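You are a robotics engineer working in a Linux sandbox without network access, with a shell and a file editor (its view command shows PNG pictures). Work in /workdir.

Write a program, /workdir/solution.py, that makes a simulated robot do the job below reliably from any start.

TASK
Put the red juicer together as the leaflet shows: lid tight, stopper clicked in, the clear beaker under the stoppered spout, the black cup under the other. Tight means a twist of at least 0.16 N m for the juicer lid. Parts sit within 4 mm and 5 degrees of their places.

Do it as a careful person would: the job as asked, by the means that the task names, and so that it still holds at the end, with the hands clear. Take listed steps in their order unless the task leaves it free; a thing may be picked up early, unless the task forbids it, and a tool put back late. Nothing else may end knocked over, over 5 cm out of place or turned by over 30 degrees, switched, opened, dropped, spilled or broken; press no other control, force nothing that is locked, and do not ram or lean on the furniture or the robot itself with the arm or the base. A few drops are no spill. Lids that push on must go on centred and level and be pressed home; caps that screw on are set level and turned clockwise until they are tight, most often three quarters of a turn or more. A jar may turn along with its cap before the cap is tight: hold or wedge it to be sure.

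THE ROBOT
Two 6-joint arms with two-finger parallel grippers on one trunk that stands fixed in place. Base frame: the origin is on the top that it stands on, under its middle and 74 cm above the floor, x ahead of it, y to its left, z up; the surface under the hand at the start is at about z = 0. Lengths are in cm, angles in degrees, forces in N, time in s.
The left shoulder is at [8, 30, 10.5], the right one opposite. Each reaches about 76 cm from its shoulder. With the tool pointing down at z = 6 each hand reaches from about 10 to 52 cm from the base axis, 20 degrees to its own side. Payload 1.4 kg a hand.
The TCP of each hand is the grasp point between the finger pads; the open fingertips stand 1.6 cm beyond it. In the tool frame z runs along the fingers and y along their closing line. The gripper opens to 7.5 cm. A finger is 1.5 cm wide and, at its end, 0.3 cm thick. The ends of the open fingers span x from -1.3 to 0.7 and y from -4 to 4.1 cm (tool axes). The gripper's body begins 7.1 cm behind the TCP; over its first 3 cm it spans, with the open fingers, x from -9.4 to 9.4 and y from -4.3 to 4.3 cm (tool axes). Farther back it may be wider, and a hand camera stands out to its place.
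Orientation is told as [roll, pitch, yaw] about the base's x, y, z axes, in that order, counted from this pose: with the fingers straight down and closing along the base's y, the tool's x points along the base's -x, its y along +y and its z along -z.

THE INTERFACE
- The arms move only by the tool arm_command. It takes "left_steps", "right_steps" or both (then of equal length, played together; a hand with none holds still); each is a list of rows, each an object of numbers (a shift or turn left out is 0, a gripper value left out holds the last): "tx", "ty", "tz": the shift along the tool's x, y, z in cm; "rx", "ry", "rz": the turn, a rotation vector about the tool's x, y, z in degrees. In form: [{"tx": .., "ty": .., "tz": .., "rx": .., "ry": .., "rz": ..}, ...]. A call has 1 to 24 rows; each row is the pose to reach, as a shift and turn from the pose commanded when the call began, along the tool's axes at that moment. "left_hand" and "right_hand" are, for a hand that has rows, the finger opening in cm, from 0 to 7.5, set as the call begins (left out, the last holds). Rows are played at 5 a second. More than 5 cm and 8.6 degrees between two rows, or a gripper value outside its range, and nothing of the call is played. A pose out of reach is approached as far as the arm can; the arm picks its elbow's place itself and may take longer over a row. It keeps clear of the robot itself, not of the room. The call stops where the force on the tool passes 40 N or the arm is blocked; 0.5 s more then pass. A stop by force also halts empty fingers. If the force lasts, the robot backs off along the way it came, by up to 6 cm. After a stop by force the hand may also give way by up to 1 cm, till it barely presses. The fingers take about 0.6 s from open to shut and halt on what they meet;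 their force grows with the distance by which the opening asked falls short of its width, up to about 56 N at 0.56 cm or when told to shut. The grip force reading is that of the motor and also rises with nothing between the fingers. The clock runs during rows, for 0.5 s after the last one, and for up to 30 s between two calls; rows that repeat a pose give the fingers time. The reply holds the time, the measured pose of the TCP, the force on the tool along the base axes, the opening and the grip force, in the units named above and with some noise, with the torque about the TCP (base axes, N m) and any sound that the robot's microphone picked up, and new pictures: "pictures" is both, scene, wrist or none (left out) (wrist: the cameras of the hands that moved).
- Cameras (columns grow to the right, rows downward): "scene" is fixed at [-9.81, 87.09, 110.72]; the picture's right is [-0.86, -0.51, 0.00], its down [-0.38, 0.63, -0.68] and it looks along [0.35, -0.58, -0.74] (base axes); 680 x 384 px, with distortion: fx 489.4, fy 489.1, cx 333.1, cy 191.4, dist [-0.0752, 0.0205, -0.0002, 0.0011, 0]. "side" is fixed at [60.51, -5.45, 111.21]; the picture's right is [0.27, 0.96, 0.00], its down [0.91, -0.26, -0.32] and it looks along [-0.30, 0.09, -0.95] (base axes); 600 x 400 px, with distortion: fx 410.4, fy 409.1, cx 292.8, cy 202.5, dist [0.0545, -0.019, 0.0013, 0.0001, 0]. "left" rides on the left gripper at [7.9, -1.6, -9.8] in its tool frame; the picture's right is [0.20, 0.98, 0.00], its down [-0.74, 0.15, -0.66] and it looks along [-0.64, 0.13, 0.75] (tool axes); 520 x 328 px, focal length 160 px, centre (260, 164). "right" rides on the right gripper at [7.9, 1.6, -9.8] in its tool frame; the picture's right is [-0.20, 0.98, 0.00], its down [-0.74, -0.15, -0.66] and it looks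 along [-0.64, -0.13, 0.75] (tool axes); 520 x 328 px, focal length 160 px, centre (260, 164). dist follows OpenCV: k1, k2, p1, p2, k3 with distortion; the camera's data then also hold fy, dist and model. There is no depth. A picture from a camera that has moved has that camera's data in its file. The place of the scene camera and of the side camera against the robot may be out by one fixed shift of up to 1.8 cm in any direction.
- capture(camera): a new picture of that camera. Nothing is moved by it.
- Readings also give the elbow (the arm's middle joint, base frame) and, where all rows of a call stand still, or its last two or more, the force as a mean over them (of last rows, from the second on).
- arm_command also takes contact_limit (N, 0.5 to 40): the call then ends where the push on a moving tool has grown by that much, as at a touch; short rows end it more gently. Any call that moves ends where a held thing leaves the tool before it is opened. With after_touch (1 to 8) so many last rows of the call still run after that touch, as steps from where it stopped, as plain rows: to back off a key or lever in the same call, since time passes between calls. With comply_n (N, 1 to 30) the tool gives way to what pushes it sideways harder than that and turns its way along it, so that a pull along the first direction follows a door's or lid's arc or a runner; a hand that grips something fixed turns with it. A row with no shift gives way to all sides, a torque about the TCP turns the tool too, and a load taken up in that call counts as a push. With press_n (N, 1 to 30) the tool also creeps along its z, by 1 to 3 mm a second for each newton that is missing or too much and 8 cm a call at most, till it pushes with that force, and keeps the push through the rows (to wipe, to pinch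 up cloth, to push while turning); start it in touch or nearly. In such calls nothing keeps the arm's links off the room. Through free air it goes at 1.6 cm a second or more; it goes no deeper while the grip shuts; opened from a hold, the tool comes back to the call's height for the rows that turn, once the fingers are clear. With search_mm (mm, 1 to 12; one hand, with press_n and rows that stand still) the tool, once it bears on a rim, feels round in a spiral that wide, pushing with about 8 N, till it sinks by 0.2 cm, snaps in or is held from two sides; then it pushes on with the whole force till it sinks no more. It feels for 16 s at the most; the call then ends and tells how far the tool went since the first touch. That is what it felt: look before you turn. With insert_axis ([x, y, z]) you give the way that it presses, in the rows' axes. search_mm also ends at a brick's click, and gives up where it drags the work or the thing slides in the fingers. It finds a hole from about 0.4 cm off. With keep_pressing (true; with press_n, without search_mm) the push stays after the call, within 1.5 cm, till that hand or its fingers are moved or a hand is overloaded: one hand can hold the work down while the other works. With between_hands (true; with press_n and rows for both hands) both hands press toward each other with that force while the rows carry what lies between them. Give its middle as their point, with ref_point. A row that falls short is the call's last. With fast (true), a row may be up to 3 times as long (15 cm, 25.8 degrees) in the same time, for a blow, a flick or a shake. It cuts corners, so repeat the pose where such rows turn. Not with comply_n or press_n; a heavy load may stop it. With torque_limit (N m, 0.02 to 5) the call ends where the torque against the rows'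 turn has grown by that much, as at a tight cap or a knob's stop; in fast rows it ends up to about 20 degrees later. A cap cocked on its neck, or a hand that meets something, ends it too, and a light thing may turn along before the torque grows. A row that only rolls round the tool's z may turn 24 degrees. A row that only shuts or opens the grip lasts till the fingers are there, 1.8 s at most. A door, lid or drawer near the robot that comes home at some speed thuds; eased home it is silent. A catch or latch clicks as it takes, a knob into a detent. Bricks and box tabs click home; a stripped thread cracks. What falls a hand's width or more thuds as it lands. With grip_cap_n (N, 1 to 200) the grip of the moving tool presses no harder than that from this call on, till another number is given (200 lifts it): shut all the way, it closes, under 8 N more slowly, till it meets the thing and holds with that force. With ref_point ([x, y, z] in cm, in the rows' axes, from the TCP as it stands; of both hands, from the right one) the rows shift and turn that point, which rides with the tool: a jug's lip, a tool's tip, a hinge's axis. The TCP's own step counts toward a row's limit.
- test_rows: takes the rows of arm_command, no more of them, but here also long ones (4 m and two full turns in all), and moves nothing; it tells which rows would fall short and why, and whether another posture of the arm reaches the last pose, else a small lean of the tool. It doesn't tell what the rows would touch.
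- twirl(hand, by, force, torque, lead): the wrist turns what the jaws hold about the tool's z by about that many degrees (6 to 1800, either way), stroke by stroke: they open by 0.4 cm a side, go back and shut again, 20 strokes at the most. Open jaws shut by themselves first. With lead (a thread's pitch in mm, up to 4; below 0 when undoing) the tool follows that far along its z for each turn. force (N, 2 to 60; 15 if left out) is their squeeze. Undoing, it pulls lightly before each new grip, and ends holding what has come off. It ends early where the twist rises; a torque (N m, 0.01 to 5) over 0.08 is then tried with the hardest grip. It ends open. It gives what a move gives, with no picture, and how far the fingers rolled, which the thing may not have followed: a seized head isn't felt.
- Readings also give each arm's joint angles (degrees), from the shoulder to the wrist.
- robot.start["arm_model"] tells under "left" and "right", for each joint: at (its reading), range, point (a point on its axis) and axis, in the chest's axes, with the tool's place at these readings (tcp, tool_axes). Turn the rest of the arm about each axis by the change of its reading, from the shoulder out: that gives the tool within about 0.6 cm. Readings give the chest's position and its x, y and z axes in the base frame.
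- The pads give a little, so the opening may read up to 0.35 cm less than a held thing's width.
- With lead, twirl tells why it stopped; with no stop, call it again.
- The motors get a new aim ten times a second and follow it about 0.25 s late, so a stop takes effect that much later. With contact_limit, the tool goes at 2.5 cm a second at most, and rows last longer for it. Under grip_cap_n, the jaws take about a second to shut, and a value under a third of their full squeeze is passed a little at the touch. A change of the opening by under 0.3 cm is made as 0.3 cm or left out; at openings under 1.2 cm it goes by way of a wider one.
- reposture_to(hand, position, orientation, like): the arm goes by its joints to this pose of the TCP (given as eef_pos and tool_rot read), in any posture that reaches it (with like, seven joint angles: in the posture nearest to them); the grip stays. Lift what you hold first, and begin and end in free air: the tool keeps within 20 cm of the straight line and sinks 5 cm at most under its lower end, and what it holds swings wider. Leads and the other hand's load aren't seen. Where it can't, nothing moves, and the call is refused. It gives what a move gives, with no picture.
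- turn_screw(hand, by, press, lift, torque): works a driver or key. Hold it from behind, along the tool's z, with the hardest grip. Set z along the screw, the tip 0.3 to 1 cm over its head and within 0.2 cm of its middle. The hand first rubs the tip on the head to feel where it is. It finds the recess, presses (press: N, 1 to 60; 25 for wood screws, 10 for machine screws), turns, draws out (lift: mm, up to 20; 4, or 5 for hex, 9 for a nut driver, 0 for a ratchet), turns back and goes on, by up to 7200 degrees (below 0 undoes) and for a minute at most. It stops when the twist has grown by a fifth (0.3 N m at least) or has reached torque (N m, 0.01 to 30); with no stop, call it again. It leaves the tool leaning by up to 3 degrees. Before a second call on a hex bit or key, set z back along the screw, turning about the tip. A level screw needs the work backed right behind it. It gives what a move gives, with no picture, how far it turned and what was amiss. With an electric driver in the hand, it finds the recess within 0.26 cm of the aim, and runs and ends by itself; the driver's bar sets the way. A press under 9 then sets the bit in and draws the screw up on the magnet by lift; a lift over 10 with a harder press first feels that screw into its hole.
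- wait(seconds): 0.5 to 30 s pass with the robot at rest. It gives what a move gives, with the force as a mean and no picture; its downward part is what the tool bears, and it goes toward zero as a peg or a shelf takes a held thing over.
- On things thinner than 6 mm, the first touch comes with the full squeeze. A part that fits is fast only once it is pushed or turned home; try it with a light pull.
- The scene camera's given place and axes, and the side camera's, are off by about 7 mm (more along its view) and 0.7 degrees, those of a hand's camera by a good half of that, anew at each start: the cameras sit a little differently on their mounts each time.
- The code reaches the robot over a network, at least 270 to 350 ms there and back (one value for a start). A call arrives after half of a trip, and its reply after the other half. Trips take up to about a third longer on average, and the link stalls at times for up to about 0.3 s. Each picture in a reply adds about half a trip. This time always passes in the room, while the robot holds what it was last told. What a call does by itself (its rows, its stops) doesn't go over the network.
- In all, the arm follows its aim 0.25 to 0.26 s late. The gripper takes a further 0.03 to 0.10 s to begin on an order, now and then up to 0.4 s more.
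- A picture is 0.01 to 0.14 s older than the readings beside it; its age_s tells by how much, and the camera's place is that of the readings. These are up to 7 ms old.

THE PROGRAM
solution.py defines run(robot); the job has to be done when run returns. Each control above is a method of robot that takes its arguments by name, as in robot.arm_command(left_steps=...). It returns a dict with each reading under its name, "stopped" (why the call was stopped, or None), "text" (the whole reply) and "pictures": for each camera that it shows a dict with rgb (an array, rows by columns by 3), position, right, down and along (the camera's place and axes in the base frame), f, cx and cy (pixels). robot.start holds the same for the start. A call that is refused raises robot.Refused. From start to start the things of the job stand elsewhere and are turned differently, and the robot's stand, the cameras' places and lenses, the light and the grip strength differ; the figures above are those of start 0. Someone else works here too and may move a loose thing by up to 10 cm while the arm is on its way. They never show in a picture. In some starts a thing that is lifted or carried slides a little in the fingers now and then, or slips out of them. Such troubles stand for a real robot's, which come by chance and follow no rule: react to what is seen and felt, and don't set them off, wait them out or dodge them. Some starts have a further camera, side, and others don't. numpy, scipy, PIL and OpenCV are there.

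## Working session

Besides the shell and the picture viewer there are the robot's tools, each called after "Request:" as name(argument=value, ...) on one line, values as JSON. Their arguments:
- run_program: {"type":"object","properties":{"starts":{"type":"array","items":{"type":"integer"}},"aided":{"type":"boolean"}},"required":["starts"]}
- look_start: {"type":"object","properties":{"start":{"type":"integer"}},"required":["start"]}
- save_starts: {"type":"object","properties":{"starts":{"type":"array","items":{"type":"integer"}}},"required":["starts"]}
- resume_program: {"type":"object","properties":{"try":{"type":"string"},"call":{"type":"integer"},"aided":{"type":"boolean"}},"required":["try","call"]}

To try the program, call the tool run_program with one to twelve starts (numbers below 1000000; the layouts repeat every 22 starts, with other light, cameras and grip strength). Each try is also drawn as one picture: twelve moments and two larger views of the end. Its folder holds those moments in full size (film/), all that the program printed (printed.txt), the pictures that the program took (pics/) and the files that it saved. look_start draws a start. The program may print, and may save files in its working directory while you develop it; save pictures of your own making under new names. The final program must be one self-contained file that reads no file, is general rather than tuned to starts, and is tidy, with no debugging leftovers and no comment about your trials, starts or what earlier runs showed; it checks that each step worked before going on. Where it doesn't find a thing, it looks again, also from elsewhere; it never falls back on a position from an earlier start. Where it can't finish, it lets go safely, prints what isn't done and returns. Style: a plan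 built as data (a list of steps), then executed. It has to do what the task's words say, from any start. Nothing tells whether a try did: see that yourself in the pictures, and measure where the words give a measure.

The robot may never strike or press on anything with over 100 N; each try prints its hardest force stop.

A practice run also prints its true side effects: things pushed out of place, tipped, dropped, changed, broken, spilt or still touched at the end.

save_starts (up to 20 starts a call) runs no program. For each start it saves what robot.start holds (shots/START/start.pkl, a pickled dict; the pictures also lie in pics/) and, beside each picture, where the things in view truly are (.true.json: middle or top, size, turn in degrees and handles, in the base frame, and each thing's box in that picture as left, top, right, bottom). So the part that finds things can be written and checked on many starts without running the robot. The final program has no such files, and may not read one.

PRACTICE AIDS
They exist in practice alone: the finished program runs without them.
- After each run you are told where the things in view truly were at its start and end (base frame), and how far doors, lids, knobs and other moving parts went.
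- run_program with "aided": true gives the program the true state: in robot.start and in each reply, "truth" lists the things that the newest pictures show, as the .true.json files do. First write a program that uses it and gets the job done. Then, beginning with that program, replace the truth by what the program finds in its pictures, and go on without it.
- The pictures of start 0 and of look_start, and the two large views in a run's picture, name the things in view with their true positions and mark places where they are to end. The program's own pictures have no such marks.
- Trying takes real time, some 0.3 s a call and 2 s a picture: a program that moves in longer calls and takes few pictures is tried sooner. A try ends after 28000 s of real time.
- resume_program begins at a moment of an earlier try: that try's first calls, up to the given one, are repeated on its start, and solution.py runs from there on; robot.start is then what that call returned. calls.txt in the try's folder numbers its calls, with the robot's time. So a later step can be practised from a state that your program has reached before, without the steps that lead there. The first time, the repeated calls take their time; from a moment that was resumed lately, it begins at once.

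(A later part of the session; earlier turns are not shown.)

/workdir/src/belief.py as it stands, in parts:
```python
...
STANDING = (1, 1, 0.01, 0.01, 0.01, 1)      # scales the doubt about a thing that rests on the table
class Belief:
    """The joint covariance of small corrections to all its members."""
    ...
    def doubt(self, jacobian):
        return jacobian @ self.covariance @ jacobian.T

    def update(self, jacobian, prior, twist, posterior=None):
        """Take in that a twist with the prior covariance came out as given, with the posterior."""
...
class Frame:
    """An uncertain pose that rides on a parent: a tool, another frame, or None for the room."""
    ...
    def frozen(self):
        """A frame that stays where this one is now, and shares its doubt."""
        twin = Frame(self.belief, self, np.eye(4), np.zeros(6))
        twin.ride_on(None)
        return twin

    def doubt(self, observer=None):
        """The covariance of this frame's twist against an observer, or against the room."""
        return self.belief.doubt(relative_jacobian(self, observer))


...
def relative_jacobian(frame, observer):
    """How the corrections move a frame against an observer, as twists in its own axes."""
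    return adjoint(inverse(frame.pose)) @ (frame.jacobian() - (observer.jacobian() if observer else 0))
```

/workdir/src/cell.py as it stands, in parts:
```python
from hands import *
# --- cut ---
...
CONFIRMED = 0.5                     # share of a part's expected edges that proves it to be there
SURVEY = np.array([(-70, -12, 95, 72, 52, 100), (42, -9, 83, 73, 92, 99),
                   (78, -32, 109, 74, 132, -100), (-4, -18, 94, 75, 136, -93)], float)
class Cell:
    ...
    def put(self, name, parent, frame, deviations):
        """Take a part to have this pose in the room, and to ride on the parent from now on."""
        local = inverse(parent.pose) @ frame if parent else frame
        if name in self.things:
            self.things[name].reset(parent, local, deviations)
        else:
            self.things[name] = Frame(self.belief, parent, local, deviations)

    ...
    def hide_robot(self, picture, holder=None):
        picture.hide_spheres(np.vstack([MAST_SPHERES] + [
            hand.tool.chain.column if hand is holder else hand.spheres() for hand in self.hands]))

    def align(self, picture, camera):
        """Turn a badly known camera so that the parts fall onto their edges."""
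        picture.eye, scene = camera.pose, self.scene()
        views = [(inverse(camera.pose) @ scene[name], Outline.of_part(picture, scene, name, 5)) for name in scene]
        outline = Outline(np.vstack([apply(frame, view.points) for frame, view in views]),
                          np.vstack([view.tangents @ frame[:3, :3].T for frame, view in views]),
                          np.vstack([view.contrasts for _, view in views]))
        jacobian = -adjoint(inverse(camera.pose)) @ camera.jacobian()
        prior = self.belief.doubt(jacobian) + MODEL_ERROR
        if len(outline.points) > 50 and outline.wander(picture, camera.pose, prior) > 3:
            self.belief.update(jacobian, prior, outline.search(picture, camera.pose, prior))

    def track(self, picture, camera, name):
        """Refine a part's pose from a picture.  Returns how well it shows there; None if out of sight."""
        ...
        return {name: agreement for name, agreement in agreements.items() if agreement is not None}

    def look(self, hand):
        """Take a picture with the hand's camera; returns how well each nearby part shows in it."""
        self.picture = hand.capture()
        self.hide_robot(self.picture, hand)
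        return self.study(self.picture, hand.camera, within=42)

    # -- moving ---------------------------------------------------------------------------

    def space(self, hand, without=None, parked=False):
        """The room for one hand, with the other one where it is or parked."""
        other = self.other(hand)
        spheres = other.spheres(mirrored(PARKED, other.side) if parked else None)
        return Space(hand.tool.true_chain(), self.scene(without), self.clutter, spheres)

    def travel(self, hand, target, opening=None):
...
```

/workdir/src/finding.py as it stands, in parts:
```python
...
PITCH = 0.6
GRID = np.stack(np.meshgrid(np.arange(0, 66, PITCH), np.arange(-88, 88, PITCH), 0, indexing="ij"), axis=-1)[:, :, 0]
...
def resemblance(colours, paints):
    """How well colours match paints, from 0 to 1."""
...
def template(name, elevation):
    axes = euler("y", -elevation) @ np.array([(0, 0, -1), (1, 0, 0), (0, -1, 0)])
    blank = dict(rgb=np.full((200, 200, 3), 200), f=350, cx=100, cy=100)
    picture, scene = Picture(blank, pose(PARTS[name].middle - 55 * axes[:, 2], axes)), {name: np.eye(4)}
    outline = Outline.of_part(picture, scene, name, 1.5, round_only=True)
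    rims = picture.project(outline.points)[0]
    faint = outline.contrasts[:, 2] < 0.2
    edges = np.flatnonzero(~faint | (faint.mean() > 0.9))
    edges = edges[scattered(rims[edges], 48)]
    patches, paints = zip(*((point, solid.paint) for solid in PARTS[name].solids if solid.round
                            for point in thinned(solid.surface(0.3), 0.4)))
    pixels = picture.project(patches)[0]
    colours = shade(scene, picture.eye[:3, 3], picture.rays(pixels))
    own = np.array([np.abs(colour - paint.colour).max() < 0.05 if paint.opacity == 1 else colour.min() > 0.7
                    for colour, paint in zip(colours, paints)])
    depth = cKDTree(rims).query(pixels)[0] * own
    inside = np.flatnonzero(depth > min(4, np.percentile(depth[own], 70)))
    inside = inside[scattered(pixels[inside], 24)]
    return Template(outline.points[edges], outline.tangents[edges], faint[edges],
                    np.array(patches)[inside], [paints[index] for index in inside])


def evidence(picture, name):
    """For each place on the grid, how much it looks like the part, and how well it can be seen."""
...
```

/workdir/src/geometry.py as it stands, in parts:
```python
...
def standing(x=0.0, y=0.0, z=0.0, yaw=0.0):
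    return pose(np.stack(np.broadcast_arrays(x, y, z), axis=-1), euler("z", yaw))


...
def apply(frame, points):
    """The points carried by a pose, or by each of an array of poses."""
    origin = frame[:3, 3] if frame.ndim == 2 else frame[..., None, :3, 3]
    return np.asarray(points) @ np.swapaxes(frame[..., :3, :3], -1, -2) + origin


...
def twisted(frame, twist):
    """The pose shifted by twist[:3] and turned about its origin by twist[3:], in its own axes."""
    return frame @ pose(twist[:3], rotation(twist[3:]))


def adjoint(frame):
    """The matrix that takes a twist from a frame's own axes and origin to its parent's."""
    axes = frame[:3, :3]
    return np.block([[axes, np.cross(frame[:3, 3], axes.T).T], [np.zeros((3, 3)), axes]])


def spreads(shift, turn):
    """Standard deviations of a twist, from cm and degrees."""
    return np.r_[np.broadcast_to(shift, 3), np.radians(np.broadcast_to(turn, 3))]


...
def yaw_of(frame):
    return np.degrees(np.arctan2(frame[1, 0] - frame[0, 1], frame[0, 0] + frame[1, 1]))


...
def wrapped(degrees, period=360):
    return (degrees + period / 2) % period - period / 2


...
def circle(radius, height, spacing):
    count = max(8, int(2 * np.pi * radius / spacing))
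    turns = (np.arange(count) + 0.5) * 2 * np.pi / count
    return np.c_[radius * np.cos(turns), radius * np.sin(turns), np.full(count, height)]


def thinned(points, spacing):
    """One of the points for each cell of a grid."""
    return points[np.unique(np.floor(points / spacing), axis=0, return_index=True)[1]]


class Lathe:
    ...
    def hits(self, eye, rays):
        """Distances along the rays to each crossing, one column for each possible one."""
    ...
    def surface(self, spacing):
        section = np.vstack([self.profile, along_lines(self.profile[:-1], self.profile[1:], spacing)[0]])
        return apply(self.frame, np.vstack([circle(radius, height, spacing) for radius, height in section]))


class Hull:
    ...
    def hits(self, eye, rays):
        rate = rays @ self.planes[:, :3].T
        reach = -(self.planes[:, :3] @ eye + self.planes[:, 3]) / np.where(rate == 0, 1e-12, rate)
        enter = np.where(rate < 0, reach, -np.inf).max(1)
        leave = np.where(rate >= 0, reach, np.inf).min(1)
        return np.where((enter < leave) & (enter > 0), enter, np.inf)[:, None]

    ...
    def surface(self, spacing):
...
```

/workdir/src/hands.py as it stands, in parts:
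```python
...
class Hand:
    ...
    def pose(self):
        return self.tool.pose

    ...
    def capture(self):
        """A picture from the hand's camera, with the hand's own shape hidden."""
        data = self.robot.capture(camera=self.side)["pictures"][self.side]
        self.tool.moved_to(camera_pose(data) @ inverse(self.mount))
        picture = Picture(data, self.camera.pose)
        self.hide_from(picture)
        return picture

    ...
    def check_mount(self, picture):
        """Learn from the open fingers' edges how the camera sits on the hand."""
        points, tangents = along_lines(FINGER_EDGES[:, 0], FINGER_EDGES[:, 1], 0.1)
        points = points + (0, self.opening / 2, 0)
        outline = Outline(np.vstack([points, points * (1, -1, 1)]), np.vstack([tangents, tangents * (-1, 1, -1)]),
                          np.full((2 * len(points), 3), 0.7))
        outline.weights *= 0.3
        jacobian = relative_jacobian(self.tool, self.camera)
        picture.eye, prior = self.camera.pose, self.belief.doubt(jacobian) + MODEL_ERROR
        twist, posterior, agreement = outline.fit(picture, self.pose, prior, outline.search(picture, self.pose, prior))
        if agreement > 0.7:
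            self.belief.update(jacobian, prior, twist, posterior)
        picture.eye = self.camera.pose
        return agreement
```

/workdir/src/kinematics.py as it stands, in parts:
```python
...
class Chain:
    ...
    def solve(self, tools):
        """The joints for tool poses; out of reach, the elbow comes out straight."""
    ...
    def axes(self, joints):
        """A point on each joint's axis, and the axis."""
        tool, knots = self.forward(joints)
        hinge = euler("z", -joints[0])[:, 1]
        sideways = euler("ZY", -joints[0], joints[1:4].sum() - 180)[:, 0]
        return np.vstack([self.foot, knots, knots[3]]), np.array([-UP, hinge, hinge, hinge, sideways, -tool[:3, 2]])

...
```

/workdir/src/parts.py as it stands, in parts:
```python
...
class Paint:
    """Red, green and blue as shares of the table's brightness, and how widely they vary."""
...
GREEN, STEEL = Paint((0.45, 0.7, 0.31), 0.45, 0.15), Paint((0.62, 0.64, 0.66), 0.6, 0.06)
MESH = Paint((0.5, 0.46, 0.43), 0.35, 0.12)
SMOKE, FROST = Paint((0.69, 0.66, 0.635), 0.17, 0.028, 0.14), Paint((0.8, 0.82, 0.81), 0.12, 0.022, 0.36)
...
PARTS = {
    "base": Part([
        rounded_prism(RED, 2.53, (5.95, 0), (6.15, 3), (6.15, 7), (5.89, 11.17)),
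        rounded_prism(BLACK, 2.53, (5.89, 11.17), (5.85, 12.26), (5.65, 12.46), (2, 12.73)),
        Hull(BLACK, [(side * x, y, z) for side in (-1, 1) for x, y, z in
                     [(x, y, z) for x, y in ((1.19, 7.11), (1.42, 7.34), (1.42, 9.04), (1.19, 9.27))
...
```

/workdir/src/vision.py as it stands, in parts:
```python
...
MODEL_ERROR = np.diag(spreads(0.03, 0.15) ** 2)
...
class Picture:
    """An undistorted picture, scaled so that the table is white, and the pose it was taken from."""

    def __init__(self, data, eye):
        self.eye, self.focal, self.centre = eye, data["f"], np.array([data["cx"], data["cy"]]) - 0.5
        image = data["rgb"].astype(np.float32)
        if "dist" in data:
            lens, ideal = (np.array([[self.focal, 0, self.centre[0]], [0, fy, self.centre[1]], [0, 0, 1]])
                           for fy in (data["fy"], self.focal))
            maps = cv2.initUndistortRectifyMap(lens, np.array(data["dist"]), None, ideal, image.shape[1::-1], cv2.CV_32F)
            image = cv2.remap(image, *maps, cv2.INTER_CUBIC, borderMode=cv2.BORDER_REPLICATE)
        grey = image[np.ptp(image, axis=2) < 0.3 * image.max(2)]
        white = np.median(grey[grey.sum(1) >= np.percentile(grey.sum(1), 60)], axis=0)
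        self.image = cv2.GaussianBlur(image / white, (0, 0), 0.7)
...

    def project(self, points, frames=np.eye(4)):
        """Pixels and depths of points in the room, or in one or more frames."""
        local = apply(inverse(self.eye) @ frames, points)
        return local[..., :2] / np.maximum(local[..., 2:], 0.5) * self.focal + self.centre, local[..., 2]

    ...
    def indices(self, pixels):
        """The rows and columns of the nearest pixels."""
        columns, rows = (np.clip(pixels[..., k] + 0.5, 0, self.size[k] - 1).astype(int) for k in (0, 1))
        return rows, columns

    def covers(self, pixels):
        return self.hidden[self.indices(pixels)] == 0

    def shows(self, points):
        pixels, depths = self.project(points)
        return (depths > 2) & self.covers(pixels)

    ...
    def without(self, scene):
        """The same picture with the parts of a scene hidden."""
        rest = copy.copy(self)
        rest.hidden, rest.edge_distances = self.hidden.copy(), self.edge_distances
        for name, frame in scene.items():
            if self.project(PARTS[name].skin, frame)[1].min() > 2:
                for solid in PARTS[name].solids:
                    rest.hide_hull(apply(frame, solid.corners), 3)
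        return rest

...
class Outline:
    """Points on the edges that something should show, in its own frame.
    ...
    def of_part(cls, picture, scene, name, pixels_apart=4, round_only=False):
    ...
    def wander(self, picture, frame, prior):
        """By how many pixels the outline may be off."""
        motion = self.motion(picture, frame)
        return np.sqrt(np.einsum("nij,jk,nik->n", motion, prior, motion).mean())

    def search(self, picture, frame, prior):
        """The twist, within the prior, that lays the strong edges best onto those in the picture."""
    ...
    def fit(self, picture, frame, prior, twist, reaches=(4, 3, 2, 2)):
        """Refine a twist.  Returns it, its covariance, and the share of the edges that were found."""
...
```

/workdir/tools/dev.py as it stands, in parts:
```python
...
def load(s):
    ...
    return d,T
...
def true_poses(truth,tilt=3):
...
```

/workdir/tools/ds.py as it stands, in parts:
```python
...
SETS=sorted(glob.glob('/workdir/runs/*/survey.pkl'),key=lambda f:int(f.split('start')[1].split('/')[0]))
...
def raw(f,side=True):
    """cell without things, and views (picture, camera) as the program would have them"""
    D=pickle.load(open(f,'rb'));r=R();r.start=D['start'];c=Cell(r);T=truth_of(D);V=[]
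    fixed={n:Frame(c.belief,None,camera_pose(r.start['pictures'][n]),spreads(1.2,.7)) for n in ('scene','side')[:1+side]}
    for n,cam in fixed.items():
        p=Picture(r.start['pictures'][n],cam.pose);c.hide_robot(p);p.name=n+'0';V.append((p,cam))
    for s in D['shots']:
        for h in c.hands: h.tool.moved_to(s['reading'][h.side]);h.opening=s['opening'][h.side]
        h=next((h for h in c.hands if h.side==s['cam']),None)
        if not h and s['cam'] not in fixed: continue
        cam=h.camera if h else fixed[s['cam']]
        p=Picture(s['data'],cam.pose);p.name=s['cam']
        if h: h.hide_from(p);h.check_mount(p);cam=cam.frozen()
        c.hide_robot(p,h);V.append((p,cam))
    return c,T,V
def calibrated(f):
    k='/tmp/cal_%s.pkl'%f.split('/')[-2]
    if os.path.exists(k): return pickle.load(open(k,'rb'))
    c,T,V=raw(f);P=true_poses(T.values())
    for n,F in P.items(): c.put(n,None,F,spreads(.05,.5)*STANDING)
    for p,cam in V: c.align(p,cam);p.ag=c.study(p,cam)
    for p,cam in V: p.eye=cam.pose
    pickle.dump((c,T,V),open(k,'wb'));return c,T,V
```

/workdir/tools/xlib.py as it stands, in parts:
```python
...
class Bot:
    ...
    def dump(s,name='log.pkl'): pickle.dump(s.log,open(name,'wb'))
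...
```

```bash
cd /workdir; python - <<'E'
s=open('src/vision.py').read()
s=s.replace('''    """An undistorted picture, scaled so that the table is white, and the pose it was taken from."""

    def __init__(self, data, eye):
        self.eye, self.focal, self.centre = eye, data["f"], np.array([data["cx"], data["cy"]]) - 0.5
''','''    """An undistorted picture, scaled so that the table is white, and the frame it was taken from."""

    def __init__(self, data, camera):
        self.camera, self.eye = camera, camera.pose
        self.focal, self.centre = data["f"], np.array([data["cx"], data["cy"]]) - 0.5
''')
s=s.replace('''    def project(self,''','''    def refresh(self):
        """Take over what has been learnt about the camera's pose."""
        self.eye = self.camera.pose

    def slack(self):
        """By how many cm a place on the table may be off in this picture."""
        distance = self.eye[2, 3] / max(-self.eye[2, 2], 0.6)
        moves = adjoint(pose(-distance * UP))[:2]
        return np.sqrt(np.trace(moves @ self.camera.doubt() @ moves.T))

    def project(self,''',1)
s=s.replace('''        rest = copy.copy(self)
''','''        self.refresh()
        rest = copy.copy(self)
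''')
open('src/vision.py','w').write(s)
s=open('src/finding.py').read()
s=s.replace('''    picture, scene = Picture(blank, pose(PARTS[name].middle - 55 * axes[:, 2], axes)), {name: np.eye(4)}
''','''    camera = Frame(Belief(), None, pose(PARTS[name].middle - 55 * axes[:, 2], axes), np.zeros(6))
    picture, scene = Picture(blank, camera), {name: np.eye(4)}
''')
s+='''

def yaw_merits(picture, name, place, yaws):
    """For each yaw, how well the pieces that stick out of a part's round body show where they should."""
    solids = PARTS[name].solids
    points, paints = zip(*((point, solid.paint) for solid in solids if not solid.round
                           for point in thinned(solid.surface(0.5), 1.2)))
    pixels = picture.project(points, standing(*place, yaws))[0]
    rays = picture.rays(pixels.reshape(-1, 2))
    clear = np.all([np.isinf(solid.hits(picture.eye[:3, 3] - place, rays)).all(1)
                    for solid in solids if solid.round and solid.paint.opacity == 1], axis=0)
    matches = resemblance(picture.image[picture.indices(pixels)], paints) - 0.3
    return (matches * (picture.covers(pixels) & clear.reshape(matches.shape))).mean(1)


def candidates(pictures, name):
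    """The likeliest poses of a part on the table, best first, each with its merit."""
    likeness, weights = np.swapaxes([evidence(picture, name) for picture in pictures], 0, 1)
    votes, reaches = likeness * weights, [int(1.8 * picture.slack() / PITCH + 0.5) for picture in pictures]
    pooled = [sum(maximum_filter(layer, 2 * reach + 1) for layer, reach in zip(layers, reaches))
              for layers in (votes, weights)]
    merits, yaws = pooled[0] / (pooled[1] + 0.5), np.arange(0, PARTS[name].period or 1, 5)
    while merits.max() > 0:
        peak = GRID.reshape(-1, 3)[merits.argmax()]
        steps = np.abs(GRID - peak).max(-1) / PITCH
        nearby = np.array([np.where(steps < reach + 0.5, layer, 0).ravel() for layer, reach in zip(votes, reaches)])
        places, shares = GRID.reshape(-1, 3)[nearby.argmax(1)], nearby.max(1)
        turns = sum(share * yaw_merits(picture, name, place, yaws)
                    for picture, place, share in zip(pictures, places, shares) if share > 0 and len(yaws) > 1)
        yield standing(*places[np.argmax(shares / (np.array(reaches) + 2))], yaws[np.argmax(turns)]), merits.max()
        merits[steps * PITCH < 4] = 0
'''
open('src/finding.py','w').write(s)
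s=open('src/hands.py').read()
s=s.replace("picture = Picture(data, self.camera.pose)","picture = Picture(data, self.camera)")
s=s.replace('''        picture.eye, prior = self.camera.pose, self.belief.doubt(jacobian) + MODEL_ERROR
''','''        prior = self.belief.doubt(jacobian) + MODEL_ERROR
''').replace('''        picture.eye = self.camera.pose
        return agreement
''','''        picture.refresh()
''')
open('src/hands.py','w').write(s)
s=open('src/cell.py').read()
a=s.index('    def align');b=s.index('    # -- moving')
s=s[:a]+'''    def track(self, picture, name):
        """Refine a part's pose from a picture.  Returns how well it shows there; None if out of sight."""
        picture.refresh()
        thing, scene = self.things[name], self.scene()
        outline = Outline.of_part(picture, scene, name)
        if outline.weights.sum() < 6:
            return None
        jacobian = relative_jacobian(thing, picture.camera)
        prior, twist = self.belief.doubt(jacobian) + MODEL_ERROR, np.zeros(6)
        if outline.wander(picture, thing.pose, prior) > 1.5:
            twist = outline.search(picture, thing.pose, prior)
            outline = Outline.of_part(picture, {**scene, name: twisted(thing.pose, twist)}, name)
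            if outline.weights.sum() < 6:
                return 0.0
        twist, posterior, agreement = outline.fit(picture, thing.pose, prior, twist)
        if agreement > CONFIRMED and twist @ np.linalg.solve(prior, twist) < 40:
            self.belief.update(jacobian, prior, twist, posterior)
            return agreement
        return min(agreement, CONFIRMED)

    def study(self, picture, within=np.inf):
        """Track the parts within some distance of the camera, those that look largest first."""
        distances = {name: np.linalg.norm(apply(frame, PARTS[name].middle) - picture.eye[:3, 3])
                     for name, frame in self.scene().items()}
        names = sorted(distances, key=lambda name: distances[name] / PARTS[name].span)
        agreements = {name: self.track(picture, name) for name in names if distances[name] < within}
        return {name: agreement for name, agreement in agreements.items() if agreement is not None}

    def look(self, hand):
        """Take a picture with the hand's camera; returns how well each nearby part shows in it."""
        self.picture = hand.capture()
        self.hide_robot(self.picture, hand)
        return self.study(self.picture, within=42)

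    def find(self, name, pictures):
        """Search the table for a part, and confirm it by its outline.  Returns whether it was found."""
        rests = [picture.without(self.scene(name)) for picture in pictures]
        for frame, merit in islice(candidates(rests, name), 3):
            if merit < PLAUSIBLE:
                break
            self.put(name, None, frame, spreads(min(picture.slack() for picture in pictures) + 0.8, 6) * STANDING)
            sharpest = sorted(pictures, key=Picture.slack)
            agreements = [self.track(picture, name) for picture in sharpest]
            agreements = [agreement for agreement in agreements if agreement is not None]
            self.log = (round(merit, 2), np.round(agreements, 2))
            if agreements and np.percentile(agreements, 75) > CONFIRMED:
                return True
        self.things.pop(name, None)
        return False

'''+s[b:]
s=s.replace('''SURVEY =''','''PLAUSIBLE = 0.25                    # likeness from which a place is worth a closer look
SURVEY =''',1).replace('from hands import *','from itertools import islice\nfrom hands import *')
open('src/cell.py','w').write(s)
s=open('tools/ds.py').read()
s=s.replace("Picture(r.start['pictures'][n],cam.pose)","Picture(r.start['pictures'][n],cam)").replace("Picture(s['data'],cam.pose)","Picture(s['data'],cam)").replace("V.append((p,cam))","V.append(p)").replace("cam=cam.frozen()","p.camera=cam.frozen()")
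s=s[:s.index('def calibrated')]
open('tools/ds.py','w').write(s)
E
cat > /tmp/d5.py <<'E'
from ds import *
ORDER='base hopper lid pusher auger wiper strainer drum cup beaker stopper'.split()
side=int(sys.argv[1])
for f in SETS:
    if len(sys.argv)>2 and f.split('start')[1].split('/')[0] not in sys.argv[2:]: continue
    c,T,V=raw(f,side);P=true_poses(T.values());t0=time.process_time();L={}
    for n in ORDER: c.log=None;ok=c.find(n,V);L[n]=c.log
    out=[]
    for n in ORDER:
        if n not in c.things: out.append('%s MISSING %s'%(n,L[n]));continue
        F=c.things[n].pose;e=np.linalg.norm(F[:2,3]-P[n][:2,3]);y=wrapped(yaw_of(F)-yaw_of(P[n]),PARTS[n].period) if PARTS[n].period else 0
        out.append('%s%.0f:%.1f'%(n[:3],L[n][0]*100,e)+('/%.0f'%y if y else '')+(' BAD%s'%(L[n],) if e>1 or abs(y)>5 else ''))
    print(f.split('/')[-2][9:],'%.0fs'%(time.process_time()-t0),' '.join(out),flush=True)
    pickle.dump((c,T,V),open('/tmp/cal%d_%s.pkl'%(side,f.split('/')[-2][9:]),'wb'))
E
rm -f /tmp/cal_*; (tools/py /tmp/d5.py 1 > /tmp/o1.txt 2>&1 &) ; tools/py /tmp/d5.py 0 > /tmp/o0.txt 2>&1; sleep 45; cat /tmp/o1.txt /tmp/o0.txt
```

```text
1 15s bas56:1.5/-0 BAD(np.float64(0.56), array([0.85, 0.86, 0.73, 0.91, 0.91, 0.92, 0.97, 0.83, 0.8 ])) hop63:1.5 BAD(np.float64(0.63), array([0.82, 1.  , 1.  , 0.77, 0.8 , 0.82, 0.89, 0.86])) lid59:1.4 BAD(np.float64(0.59), array([0.83, 0.8 , 0.8 , 0.73, 0.75, 0.82, 0.83, 0.87, 0.67])) pus78:1.5 BAD(np.float64(0.78), array([1.  , 0.89, 1.  , 1.  , 1.  , 0.87, 0.95, 0.95, 1.  ])) aug67:1.7 BAD(np.float64(0.67), array([0.92, 1.  , 1.  , 0.91, 0.96, 0.96, 0.79])) wip49:1.7/0 BAD(np.float64(0.49), array([0.94, 0.85, 0.88, 0.93, 0.97, 0.93, 0.96, 0.95])) str68:1.6 BAD(np.float64(0.68), array([0.79, 0.47, 0.77, 0.77, 0.62, 0.8 , 0.66, 0.67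, 0.8 ])) dru46:1.7/0 BAD(np.float64(0.46), array([0.8 , 0.83, 0.75, 0.77, 0.82, 1.  , 0.8 , 0.81, 0.78])) cup47:1.4 BAD(np.float64(0.47), array([0.96, 0.9 , 0.91, 1.  , 0.92, 0.99, 0.99, 1.  , 0.94])) bea56:1.7 BAD(np.float64(0.56), array([0.85, 0.87, 0.91, 0.95, 0.95, 0.92, 0.87])) sto71:1.4 BAD(np.float64(0.71), array([1.  , 1.  , 0.99, 1.  , 1.  ]))
2 14s bas55:0.3/0 hop62:0.5 lid61:0.4 pus77:0.5 aug64:0.4 wip45:0.5/0 str56:0.5 dru33:0.5/-1 cup60:0.4 bea51:0.5 sto70:0.4
3 11s bas49:0.1/1 hop72:0.1 lid60:0.1 pus75:0.2 aug68:0.1 wip51:0.1/-0 str37:0.0 dru40:0.2/-1 cup59:0.2 bea33:0.2 sto68:0.2
5 11s bas52:1.3/0 BAD(np.float64(0.52), array([0.8 , 0.75, 0.84, 0.84, 0.76, 0.95, 0.91, 0.95, 0.81])) hop46:1.4 BAD(np.float64(0.46), array([0.92, 0.91, 0.93, 0.96, 0.76, 0.94, 0.94, 1.  , 0.91])) lid57:1.3 BAD(np.float64(0.57), array([0.84, 0.83, 0.88, 0.82, 0.8 , 0.81, 0.33, 0.32, 0.82])) pus75:1.3 BAD(np.float64(0.75), array([1.  , 1.  , 1.  , 0.96, 0.93, 1.  , 1.  , 0.99])) aug59:1.4 BAD(np.float64(0.59), array([0.9 , 0.9 , 0.86, 0.83, 0.79, 1.  , 1.  , 0.83])) wip55:1.4/0 BAD(np.float64(0.55), array([0.94, 0.83, 0.87, 0.92, 0.9 , 0.9 , 0.9 , 0.97, 0.93])) str57:1.4 BAD(np.float64(0.57), array([0.84, 0.78, 0.81, 0.89, 0.71, 0.82, 0.83, 0.91])) dru50:1.5/-0 BAD(np.float64(0.5), array([0.8 , 0.91, 0.89, 0.73, 0.86, 0.82, 0.82, 0.82])) cup58:1.3 BAD(np.float64(0.58), array([0.89, 0.88, 0.88, 0.99, 0.97, 1.  , 0.96])) bea36:1.3 BAD(np.float64(0.36), array([0.86, 0.87, 0.87, 0.94, 0.91, 0.94, 0.97, 0.96, 0.9 ])) sto72:1.4 BAD(np.float64(0.72), array([1., 1., 1., 1., 1., 1., 1., 1., 1.]))
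7 11s bas40:1.2/0 BAD(np.float64(0.4), array([0.83, 0.83, 0.84, 0.81, 0.82, 0.89, 0.68, 0.66, 0.94, 0.36])) hop72:1.3 BAD(np.float64(0.72), array([0.92, 0.84, 0.85, 0.81, 0.94, 0.96, 0.98, 0.96])) lid62:1.3 BAD(np.float64(0.62), array([0.9 , 0.81, 0.8 , 0.84, 0.75, 0.75, 0.91, 0.79, 0.97])) pus76:1.1 BAD(np.float64(0.76), array([1.  , 1.  , 0.63, 0.96, 0.95, 0.97])) aug49:1.2 BAD(np.float64(0.49), array([0.91, 1.  , 1.  , 0.98, 0.9 ])) wip60:1.1/1 BAD(np.float64(0.6), array([1.  , 0.91, 0.92, 0.63, 0.89, 0.92, 0.96])) str61:1.1 BAD(np.float64(0.61), array([0.71, 0.69, 0.93, 0.7 , 0.69, 0.79, 0.92, 0.79])) dru45:0.9/1 cup44:1.3 BAD(np.float64(0.44), array([1.  , 1.  , 0.9 , 0.94, 1.  ])) bea46:1.2 BAD(np.float64(0.46), array([0.96, 0.97, 0.83, 0.94, 0.94, 0.93, 0.94])) sto66:1.1 BAD(np.float64(0.66), array([1., 1., 1.]))
10 12s bas54:1.2/-0 BAD(np.float64(0.54), array([0.79, 0.8 , 0.92, 0.95, 0.68, 0.9 , 0.82, 0.91, 0.94])) hop67:1.2 BAD(np.float64(0.67), array([0.92, 0.95, 0.99, 0.89, 0.89, 0.82, 0.77])) lid61:1.2 BAD(np.float64(0.61), array([0.84, 1.  , 0.84, 0.66, 0.7 , 0.89, 0.74, 0.74, 0.96])) pus78:1.2 BAD(np.float64(0.78), array([0.99, 0.87, 1.  , 0.31, 1.  , 1.  , 1.  ])) aug59:1.0 BAD(np.float64(0.59), array([0.94, 0.8 , 1.  , 0.96, 0.72, 0.66, 1.  , 1.  ])) wip58:1.1/-0 BAD(np.float64(0.58), array([0.97, 0.96, 0.9 , 1.  , 0.88, 0.84, 0.87, 0.62, 0.81])) str61:1.1 BAD(np.float64(0.61), array([0.86, 0.74, 0.73, 0.9 , 0.67, 0.66, 0.61, 0.64])) dru40:1.1/-0 BAD(np.float64(0.4), array([0.84, 0.86, 0.56, 0.84, 0.7 , 0.74, 0.68, 0.5 , 0.62])) cup62:1.3 BAD(np.float64(0.62), array([1.  , 0.99, 0.99, 0.99, 1.  , 0.88, 0.96, 1.  , 0.99])) bea47:1.1 BAD(np.float64(0.47), array([0.87, 0.79, 1.  , 1.  , 0.92])) sto78:1.1 BAD(np.float64(0.78), array([1., 1., 1., 1., 1., 1., 1.]))
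12 12s bas39:0.4/1 hop60:0.2 lid59:0.3 pus77:0.2 aug57:0.3 wip58:0.6/0 str56:0.4 dru43:0.6/0 cup60:0.2 bea52:0.5 sto75:0.0
13 11s bas42:0.9/-0 hop61:1.3 BAD(np.float64(0.61), array([0.7 , 0.91, 1.  , 0.71, 0.83, 0.81, 0.8 , 0.83, 0.59])) lid57:1.0 pus72:1.0 BAD(np.float64(0.72), array([1.  , 1.  , 1.  , 1.  , 1.  , 0.97, 0.61])) aug55:0.9 wip64:1.0/-0 BAD(np.float64(0.64), array([1.  , 0.91, 0.92, 0.91, 0.91, 0.88, 0.96, 0.9 ])) str56:1.0 BAD(np.float64(0.56), array([0.77, 0.7 , 0.67, 0.74, 0.71, 0.61, 0.71])) dru41:1.0/-0 cup60:1.1 BAD(np.float64(0.6), array([0.92, 1.  , 1.  , 0.92, 0.95, 1.  , 0.97, 0.99, 1.  ])) bea42:0.9 sto75:1.0
15 11s bas46:0.6/-0 hop51:0.7 lid52:0.6 pus72:0.7 aug56:0.6 wip53:0.4/0 str65:0.5 dru49:0.6/-0 cup59:0.7 bea46:0.6 sto67:0.6
16 11s bas40:1.2/0 BAD(np.float64(0.4), array([0.78, 0.8 , 0.65, 0.88, 0.83, 0.87, 0.82, 0.91])) hop63:0.9 lid55:1.1 BAD(np.float64(0.55), array([0.76, 0.79, 0.78, 0.75, 0.55, 0.58, 0.93])) pus75:0.9 aug70:1.0 wip49:0.8/2 str60:0.9 dru39:0.9/-0 cup61:1.2 BAD(np.float64(0.61), array([0.79, 0.92, 0.89, 0.97, 0.89, 0.85, 0.83, 0.99])) bea46:0.9 sto67:1.0
18 11s bas51:0.4/-0 hop56:0.2 lid60:0.3 pus68:0.3 aug55:0.4 wip53:0.4/0 str64:0.3 dru49:0.3/-0 cup59:0.3 bea51:0.3 sto76:0.2
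21 11s bas37:0.8/0 hop61:0.7 lid65:0.9 pus70:0.8 aug46:0.7 wip55:0.6/-0 str58:0.6 dru48:0.8/-0 cup55:0.8 bea47:0.8 sto71:0.8
1 14s bas55:1.2/-0 BAD(np.float64(0.55), array([0.82, 0.91, 0.91, 0.92, 0.97, 0.82, 0.81])) hop47:1.1 BAD(np.float64(0.47), array([1.  , 1.  , 0.87, 0.81, 0.89, 0.86])) lid55:1.0 BAD(np.float64(0.55), array([0.82, 0.8 , 0.73, 0.74, 0.79, 0.87, 0.68])) pus73:1.2 BAD(np.float64(0.73), array([1.  , 0.88, 1.  , 1.  , 1.  , 0.91, 1.  ])) aug59:1.4 BAD(np.float64(0.59), array([0.96, 1.  , 1.  , 0.91, 0.79])) wip46:1.4/0 BAD(np.float64(0.46), array([0.85, 0.88, 0.94, 0.93, 0.96, 0.95])) str62:1.3 BAD(np.float64(0.62), array([0.49, 0.76, 0.77, 0.77, 0.58, 0.81, 0.81])) dru40:1.4/0 BAD(np.float64(0.4), array([0.71, 0.76, 0.79, 0.82, 0.81, 0.8 , 0.78])) cup41:1.0 bea51:1.4 BAD(np.float64(0.51), array([0.8 , 0.87, 0.91, 0.96, 0.84])) sto68:1.0 BAD(np.float64(0.68), array([1., 1., 1., 1.]))
2 10s bas50:0.6/0 hop52:0.7 lid60:0.5 pus75:0.7 aug61:0.6 wip37:0.9/0 str56:0.8 dru33:0.8/-0 cup60:0.5 bea41:0.7 sto65:0.7
3 8s bas40:0.2/1 hop68:0.1 lid56:0.2 pus72:0.2 aug59:0.2 wip45:0.3/-0 str39:0.3 dru40:0.3/-1 cup59:0.2 bea28:0.2 sto69:0.2
5 11s bas48:1.2/0 BAD(np.float64(0.48), array([0.86, 0.83, 0.74, 0.95, 0.92, 0.95, 0.8 ])) hop37:1.3 BAD(np.float64(0.37), array([0.92, 0.91, 0.93, 0.96, 0.75, 0.94, 1.  ])) lid59:1.3 BAD(np.float64(0.59), array([0.84, 0.82, 0.87, 0.82, 0.8 , 0.8 , 0.83])) pus72:1.3 BAD(np.float64(0.72), array([1.  , 1.  , 1.  , 0.96, 0.93, 0.99])) aug58:1.3 BAD(np.float64(0.58), array([0.9 , 0.91, 0.86, 0.71, 0.79, 0.83])) wip57:1.3/0 BAD(np.float64(0.57), array([0.94, 0.83, 0.87, 0.92, 0.9 , 0.97, 0.93])) str53:1.4 BAD(np.float64(0.53), array([0.85, 0.78, 0.8 , 0.89, 0.71, 0.91])) dru42:1.4/-0 BAD(np.float64(0.42), array([0.81, 0.91, 0.89, 0.74, 0.86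, 0.82])) cup56:1.2 BAD(np.float64(0.56), array([0.89, 0.88, 0.89, 1.  , 0.92])) bea40:1.3 BAD(np.float64(0.4), array([0.86, 0.87, 0.84, 0.94, 0.92, 0.96, 0.94])) sto76:1.4 BAD(np.float64(0.76), array([1., 1., 1., 1., 1., 1., 1.]))
7 8s bas31:1.4/0 BAD(np.float64(0.31), array([0.84, 0.83, 0.85, 0.88, 0.67, 0.66, 0.94, 0.29])) hop68:1.4 BAD(np.float64(0.68), array([0.92, 0.85, 0.85, 0.82, 0.98, 0.92])) lid62:1.4 BAD(np.float64(0.62), array([0.91, 0.81, 0.8 , 0.84, 0.92, 0.81, 1.  ])) pus70:1.2 BAD(np.float64(0.7), array([1.  , 1.  , 0.69, 0.97])) aug45:1.4 BAD(np.float64(0.45), array([0.85, 1.  , 1.  , 0.9 ])) wip58:1.3/1 BAD(np.float64(0.58), array([1.  , 0.92, 0.92, 0.9 , 0.96])) str53:1.2 BAD(np.float64(0.53), array([0.7 , 0.7 , 0.96, 0.96, 0.78, 0.81])) dru43:1.0/1 BAD(np.float64(0.43), array([0.74, 0.75, 0.88, 0.92, 0.93])) cup29:1.4 BAD(np.float64(0.29), array([0.79, 1.  , 1.  , 1.  ])) bea38:1.3 BAD(np.float64(0.38), array([0.96, 0.97, 0.81, 0.93, 0.94])) sto68:1.2 BAD(np.float64(0.68), array([1., 1., 1.]))
10 10s bas51:1.6/-0 BAD(np.float64(0.51), array([0.95, 0.92, 0.67, 0.92, 0.82, 0.91, 0.95])) hop61:1.5 BAD(np.float64(0.61), array([0.9 , 0.94, 1.  , 0.82, 0.77])) lid58:1.6 BAD(np.float64(0.58), array([0.83, 1.  , 0.85, 0.9 , 0.67, 0.69, 0.96])) pus74:1.5 BAD(np.float64(0.74), array([0.99, 0.84, 1.  , 0.34, 1.  ])) aug55:1.4 BAD(np.float64(0.55), array([0.92, 0.73, 1.  , 0.66, 0.75, 0.96])) wip58:1.4/-0 BAD(np.float64(0.58), array([0.97, 0.96, 0.87, 0.9 , 1.  , 0.59, 0.81])) str53:1.5 BAD(np.float64(0.53), array([0.85, 0.75, 0.78, 0.9 , 0.45, 0.69])) dru40:1.4/-0 BAD(np.float64(0.4), array([0.84, 0.86, 0.53, 0.83, 0.7 , 0.5 , 0.62])) cup64:1.6 BAD(np.float64(0.64), array([1.  , 0.99, 0.99, 0.99, 1.  , 1.  , 0.99])) bea29:1.4 BAD(np.float64(0.29), array([0.87, 0.82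, 0.95])) sto71:1.4 BAD(np.float64(0.71), array([0.95, 1.  , 1.  , 1.  , 1.  ]))
12 10s bas32:1.1/0 BAD(np.float64(0.32), array([0.62, 0.92, 0.78, 0.79, 0.73, 0.98, 0.8 ])) hop47:0.9 lid56:0.9 pus76:0.9 aug48:1.0 BAD(np.float64(0.48), array([1.  , 1.  , 0.76, 0.88, 0.9 , 0.97, 0.73])) wip57:1.3/0 BAD(np.float64(0.57), array([0.92, 0.93, 0.88, 1.  , 1.  , 0.75, 0.84])) str53:1.1 BAD(np.float64(0.53), array([0.75, 0.7 , 0.94, 0.6 , 0.56])) dru44:1.3/0 BAD(np.float64(0.44), array([0.77, 0.77, 1.  , 0.89, 0.74, 0.44, 0.57])) cup57:0.9 bea50:1.2 BAD(np.float64(0.5), array([0.88, 0.94, 0.82, 0.92, 0.8 , 0.83])) sto65:0.8
13 9s bas37:1.0/-0 hop55:1.4 BAD(np.float64(0.55), array([0.69, 0.72, 0.92, 1.  , 0.83, 0.83, 0.58])) lid56:1.1 BAD(np.float64(0.56), array([0.73, 0.75, 0.76, 0.73, 0.84, 0.87, 0.7 ])) pus66:1.1 BAD(np.float64(0.66), array([0.99, 1.  , 1.  , 1.  , 0.61])) aug43:1.0 BAD(np.float64(0.43), array([0.83, 0.63, 0.92, 0.83, 0.77])) wip60:1.1/-0 BAD(np.float64(0.6), array([1.  , 0.91, 0.92, 0.89, 0.96, 0.9 ])) str51:1.1 BAD(np.float64(0.51), array([0.78, 0.72, 0.7 , 0.71, 0.61])) dru43:1.0/-0 BAD(np.float64(0.43), array([0.71, 0.71, 0.73, 0.69, 0.92])) cup57:1.1 BAD(np.float64(0.57), array([0.92, 1.  , 1.  , 1.  , 0.98, 0.99, 1.  ])) bea39:1.0 sto74:1.1 BAD(np.float64(0.74), array([1., 1., 1., 1.]))
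15 10s bas39:0.5/-0 hop52:0.7 lid42:0.5 pus66:0.6 aug50:0.6 wip49:0.4/0 str63:0.5 dru49:0.5/-0 cup58:0.6 bea50:0.5 sto59:0.6
16 8s bas28:0.5/-0 hop53:0.9 lid51:0.7 pus69:0.7 aug67:0.6 wip49:0.4/0 str53:0.6 dru38:0.5/-1 cup59:0.8 bea37:0.4 sto63:0.9
18 9s bas47:0.7/-0 hop42:0.6 lid61:0.6 pus63:0.6 aug49:0.7 wip52:0.8/1 str59:0.7 dru51:0.8/-0 cup56:0.5 bea44:0.7 sto75:0.6
21 9s bas32:0.7/0 hop53:0.7 lid64:0.8 pus66:0.7 aug44:0.6 wip59:0.5/-0 str60:0.5 dru50:0.6/-0 cup51:0.7 bea47:0.6 sto71:0.8
```

```bash
cd /workdir
cat >> src/finding.py <<'E'


def clutter_points(pictures):
    """Points in the room that some pictures show as filled, and none as empty."""
    points = np.stack(np.meshgrid(np.arange(4, 74, 1.5), np.arange(-90, 90, 1.5), np.arange(1, 30, 2.0)), -1).reshape(-1, 3)
    filled = np.zeros(len(points))
    for picture in pictures:
        slope = np.hypot(*(cv2.Sobel(picture.image[..., 2], cv2.CV_32F, *order) / 8 for order in ((1, 0), (0, 1))))
        plain = (slope < 0.025) & (resemblance(picture.image, [TABLE]) > 0.2)
        room = cv2.distanceTransform(cv2.medianBlur(np.uint8(plain & (picture.hidden == 0)), 3), cv2.DIST_L2, 3)
        pixels, depths = picture.project(points)
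        seen = picture.shows(points)
        empty = seen & (room[picture.indices(pixels)] * depths / picture.focal > 0.3 + picture.slack())
        filled += seen & ~plain[picture.indices(pixels)]
        points, filled = points[~empty], filled[~empty]
    return points[filled > 2]
E
python - <<'E'
s=open('/workdir/src/parts.py').read()
s=s.replace("MESH = Paint((0.5, 0.46, 0.43), 0.35, 0.12)","MESH, TABLE = Paint((0.5, 0.46, 0.43), 0.35, 0.12), Paint((0.9, 0.9, 0.9), 0.25, 0.06)")
open('/workdir/src/parts.py','w').write(s)
E
cat > /tmp/k1.py <<'E'
from ds import *
ims=[]
for k in sys.argv[2:]:
    c,T,V=pickle.load(open('/tmp/cal%s_%s.pkl'%(sys.argv[1],k),'rb'));t0=time.process_time();sc=c.scene()
    P=clutter_points([p.without(sc) for p in V]);print(k,len(P),round(time.process_time()-t0,1),end='; ')
    im=np.full((240,560,3),255,np.uint8);px=lambda p:(int(280-3*p[1]),int(230-3*p[0]))
    for p in P[np.argsort(P[:,2])]: x,y=px(p);cv2.rectangle(im,(x-2,y-2),(x+2,y+2),[int(v) for v in cv2.applyColorMap(np.uint8([[p[2]*8.5]]),cv2.COLORMAP_JET)[0,0]],-1)
    for n,F in sc.items():
        for p in apply(F,PARTS[n].skin): cv2.circle(im,px(p),0,(120,120,120),-1)
    for t in T.values():
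        if 'bottle' in t['name']: cv2.circle(im,px(t['centre']),5,(0,0,0),1)
    cv2.putText(im,k,(5,230),0,.6,(0,0,0));ims.append(im)
cv2.imwrite('/workdir/view/a.png',np.vstack([np.hstack(ims[i:i+3]) for i in range(0,len(ims),3)]))
E
tools/py /tmp/k1.py 0 1 2 3 5 7 10 12 13 15 16 18 21
```

```text
1 16885 0.3; 2 16568 0.2; 3 16727 0.3; 5 15200 0.3; 7 10871 0.3; 10 14339 0.2; 12 14466 0.3; 13 10490 0.3; 15 18915 0.3; 16 14608 0.2; 18 15878 0.2; 21 12064 0.2; 
```

View /workdir/view/a.png

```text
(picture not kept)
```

```bash
cd /workdir; python - <<'E'
s=open('/workdir/src/finding.py').read()
s=s[:s.index('def clutter_points')]+'''def clutter_points(pictures):
    """Points in the room that pictures show as filled, and none as empty, all the way down to the table."""
    points = np.stack(np.meshgrid(np.arange(4, 74, 1.5), np.arange(-90, 90, 1.5), np.arange(1, 28, 2.0)), axis=-1)
    filled, empty = np.zeros((2, *points.shape[:-1]))
    for picture in pictures:
        slope = np.hypot(*(cv2.Sobel(picture.image[..., 2], cv2.CV_32F, *order) / 8 for order in ((1, 0), (0, 1))))
        plain = cv2.medianBlur(np.uint8((slope < 0.025) & (resemblance(picture.image, [TABLE]) > 0.1)), 3)
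        room = cv2.distanceTransform(plain, cv2.DIST_L2, 3)
        (pixels, depths), seen = picture.project(points), picture.shows(points)
        room = room[picture.indices(pixels)] * depths / picture.focal
        empty += seen & (room > 0.2 + picture.slack())
        filled += seen & (room == 0)
    return points[(np.cumsum(empty, axis=-1) == 0) & (filled > 1) & (filled[..., :2].sum(-1, keepdims=True) > 2)]
'''
open('/workdir/src/finding.py','w').write(s)
E
tools/py /tmp/k1.py 0 1 2 3 5 7 10 12 13 15 16 18 21
```

```text
1 9640 0.4; 2 9005 0.3; 3 6529 0.3; 5 9824 0.3; 7 4781 0.3; 10 6555 0.2; 12 6995 0.3; 13 4654 0.2; 15 8783 0.2; 16 7150 0.3; 18 9885 0.3; 21 4822 0.3; 
```

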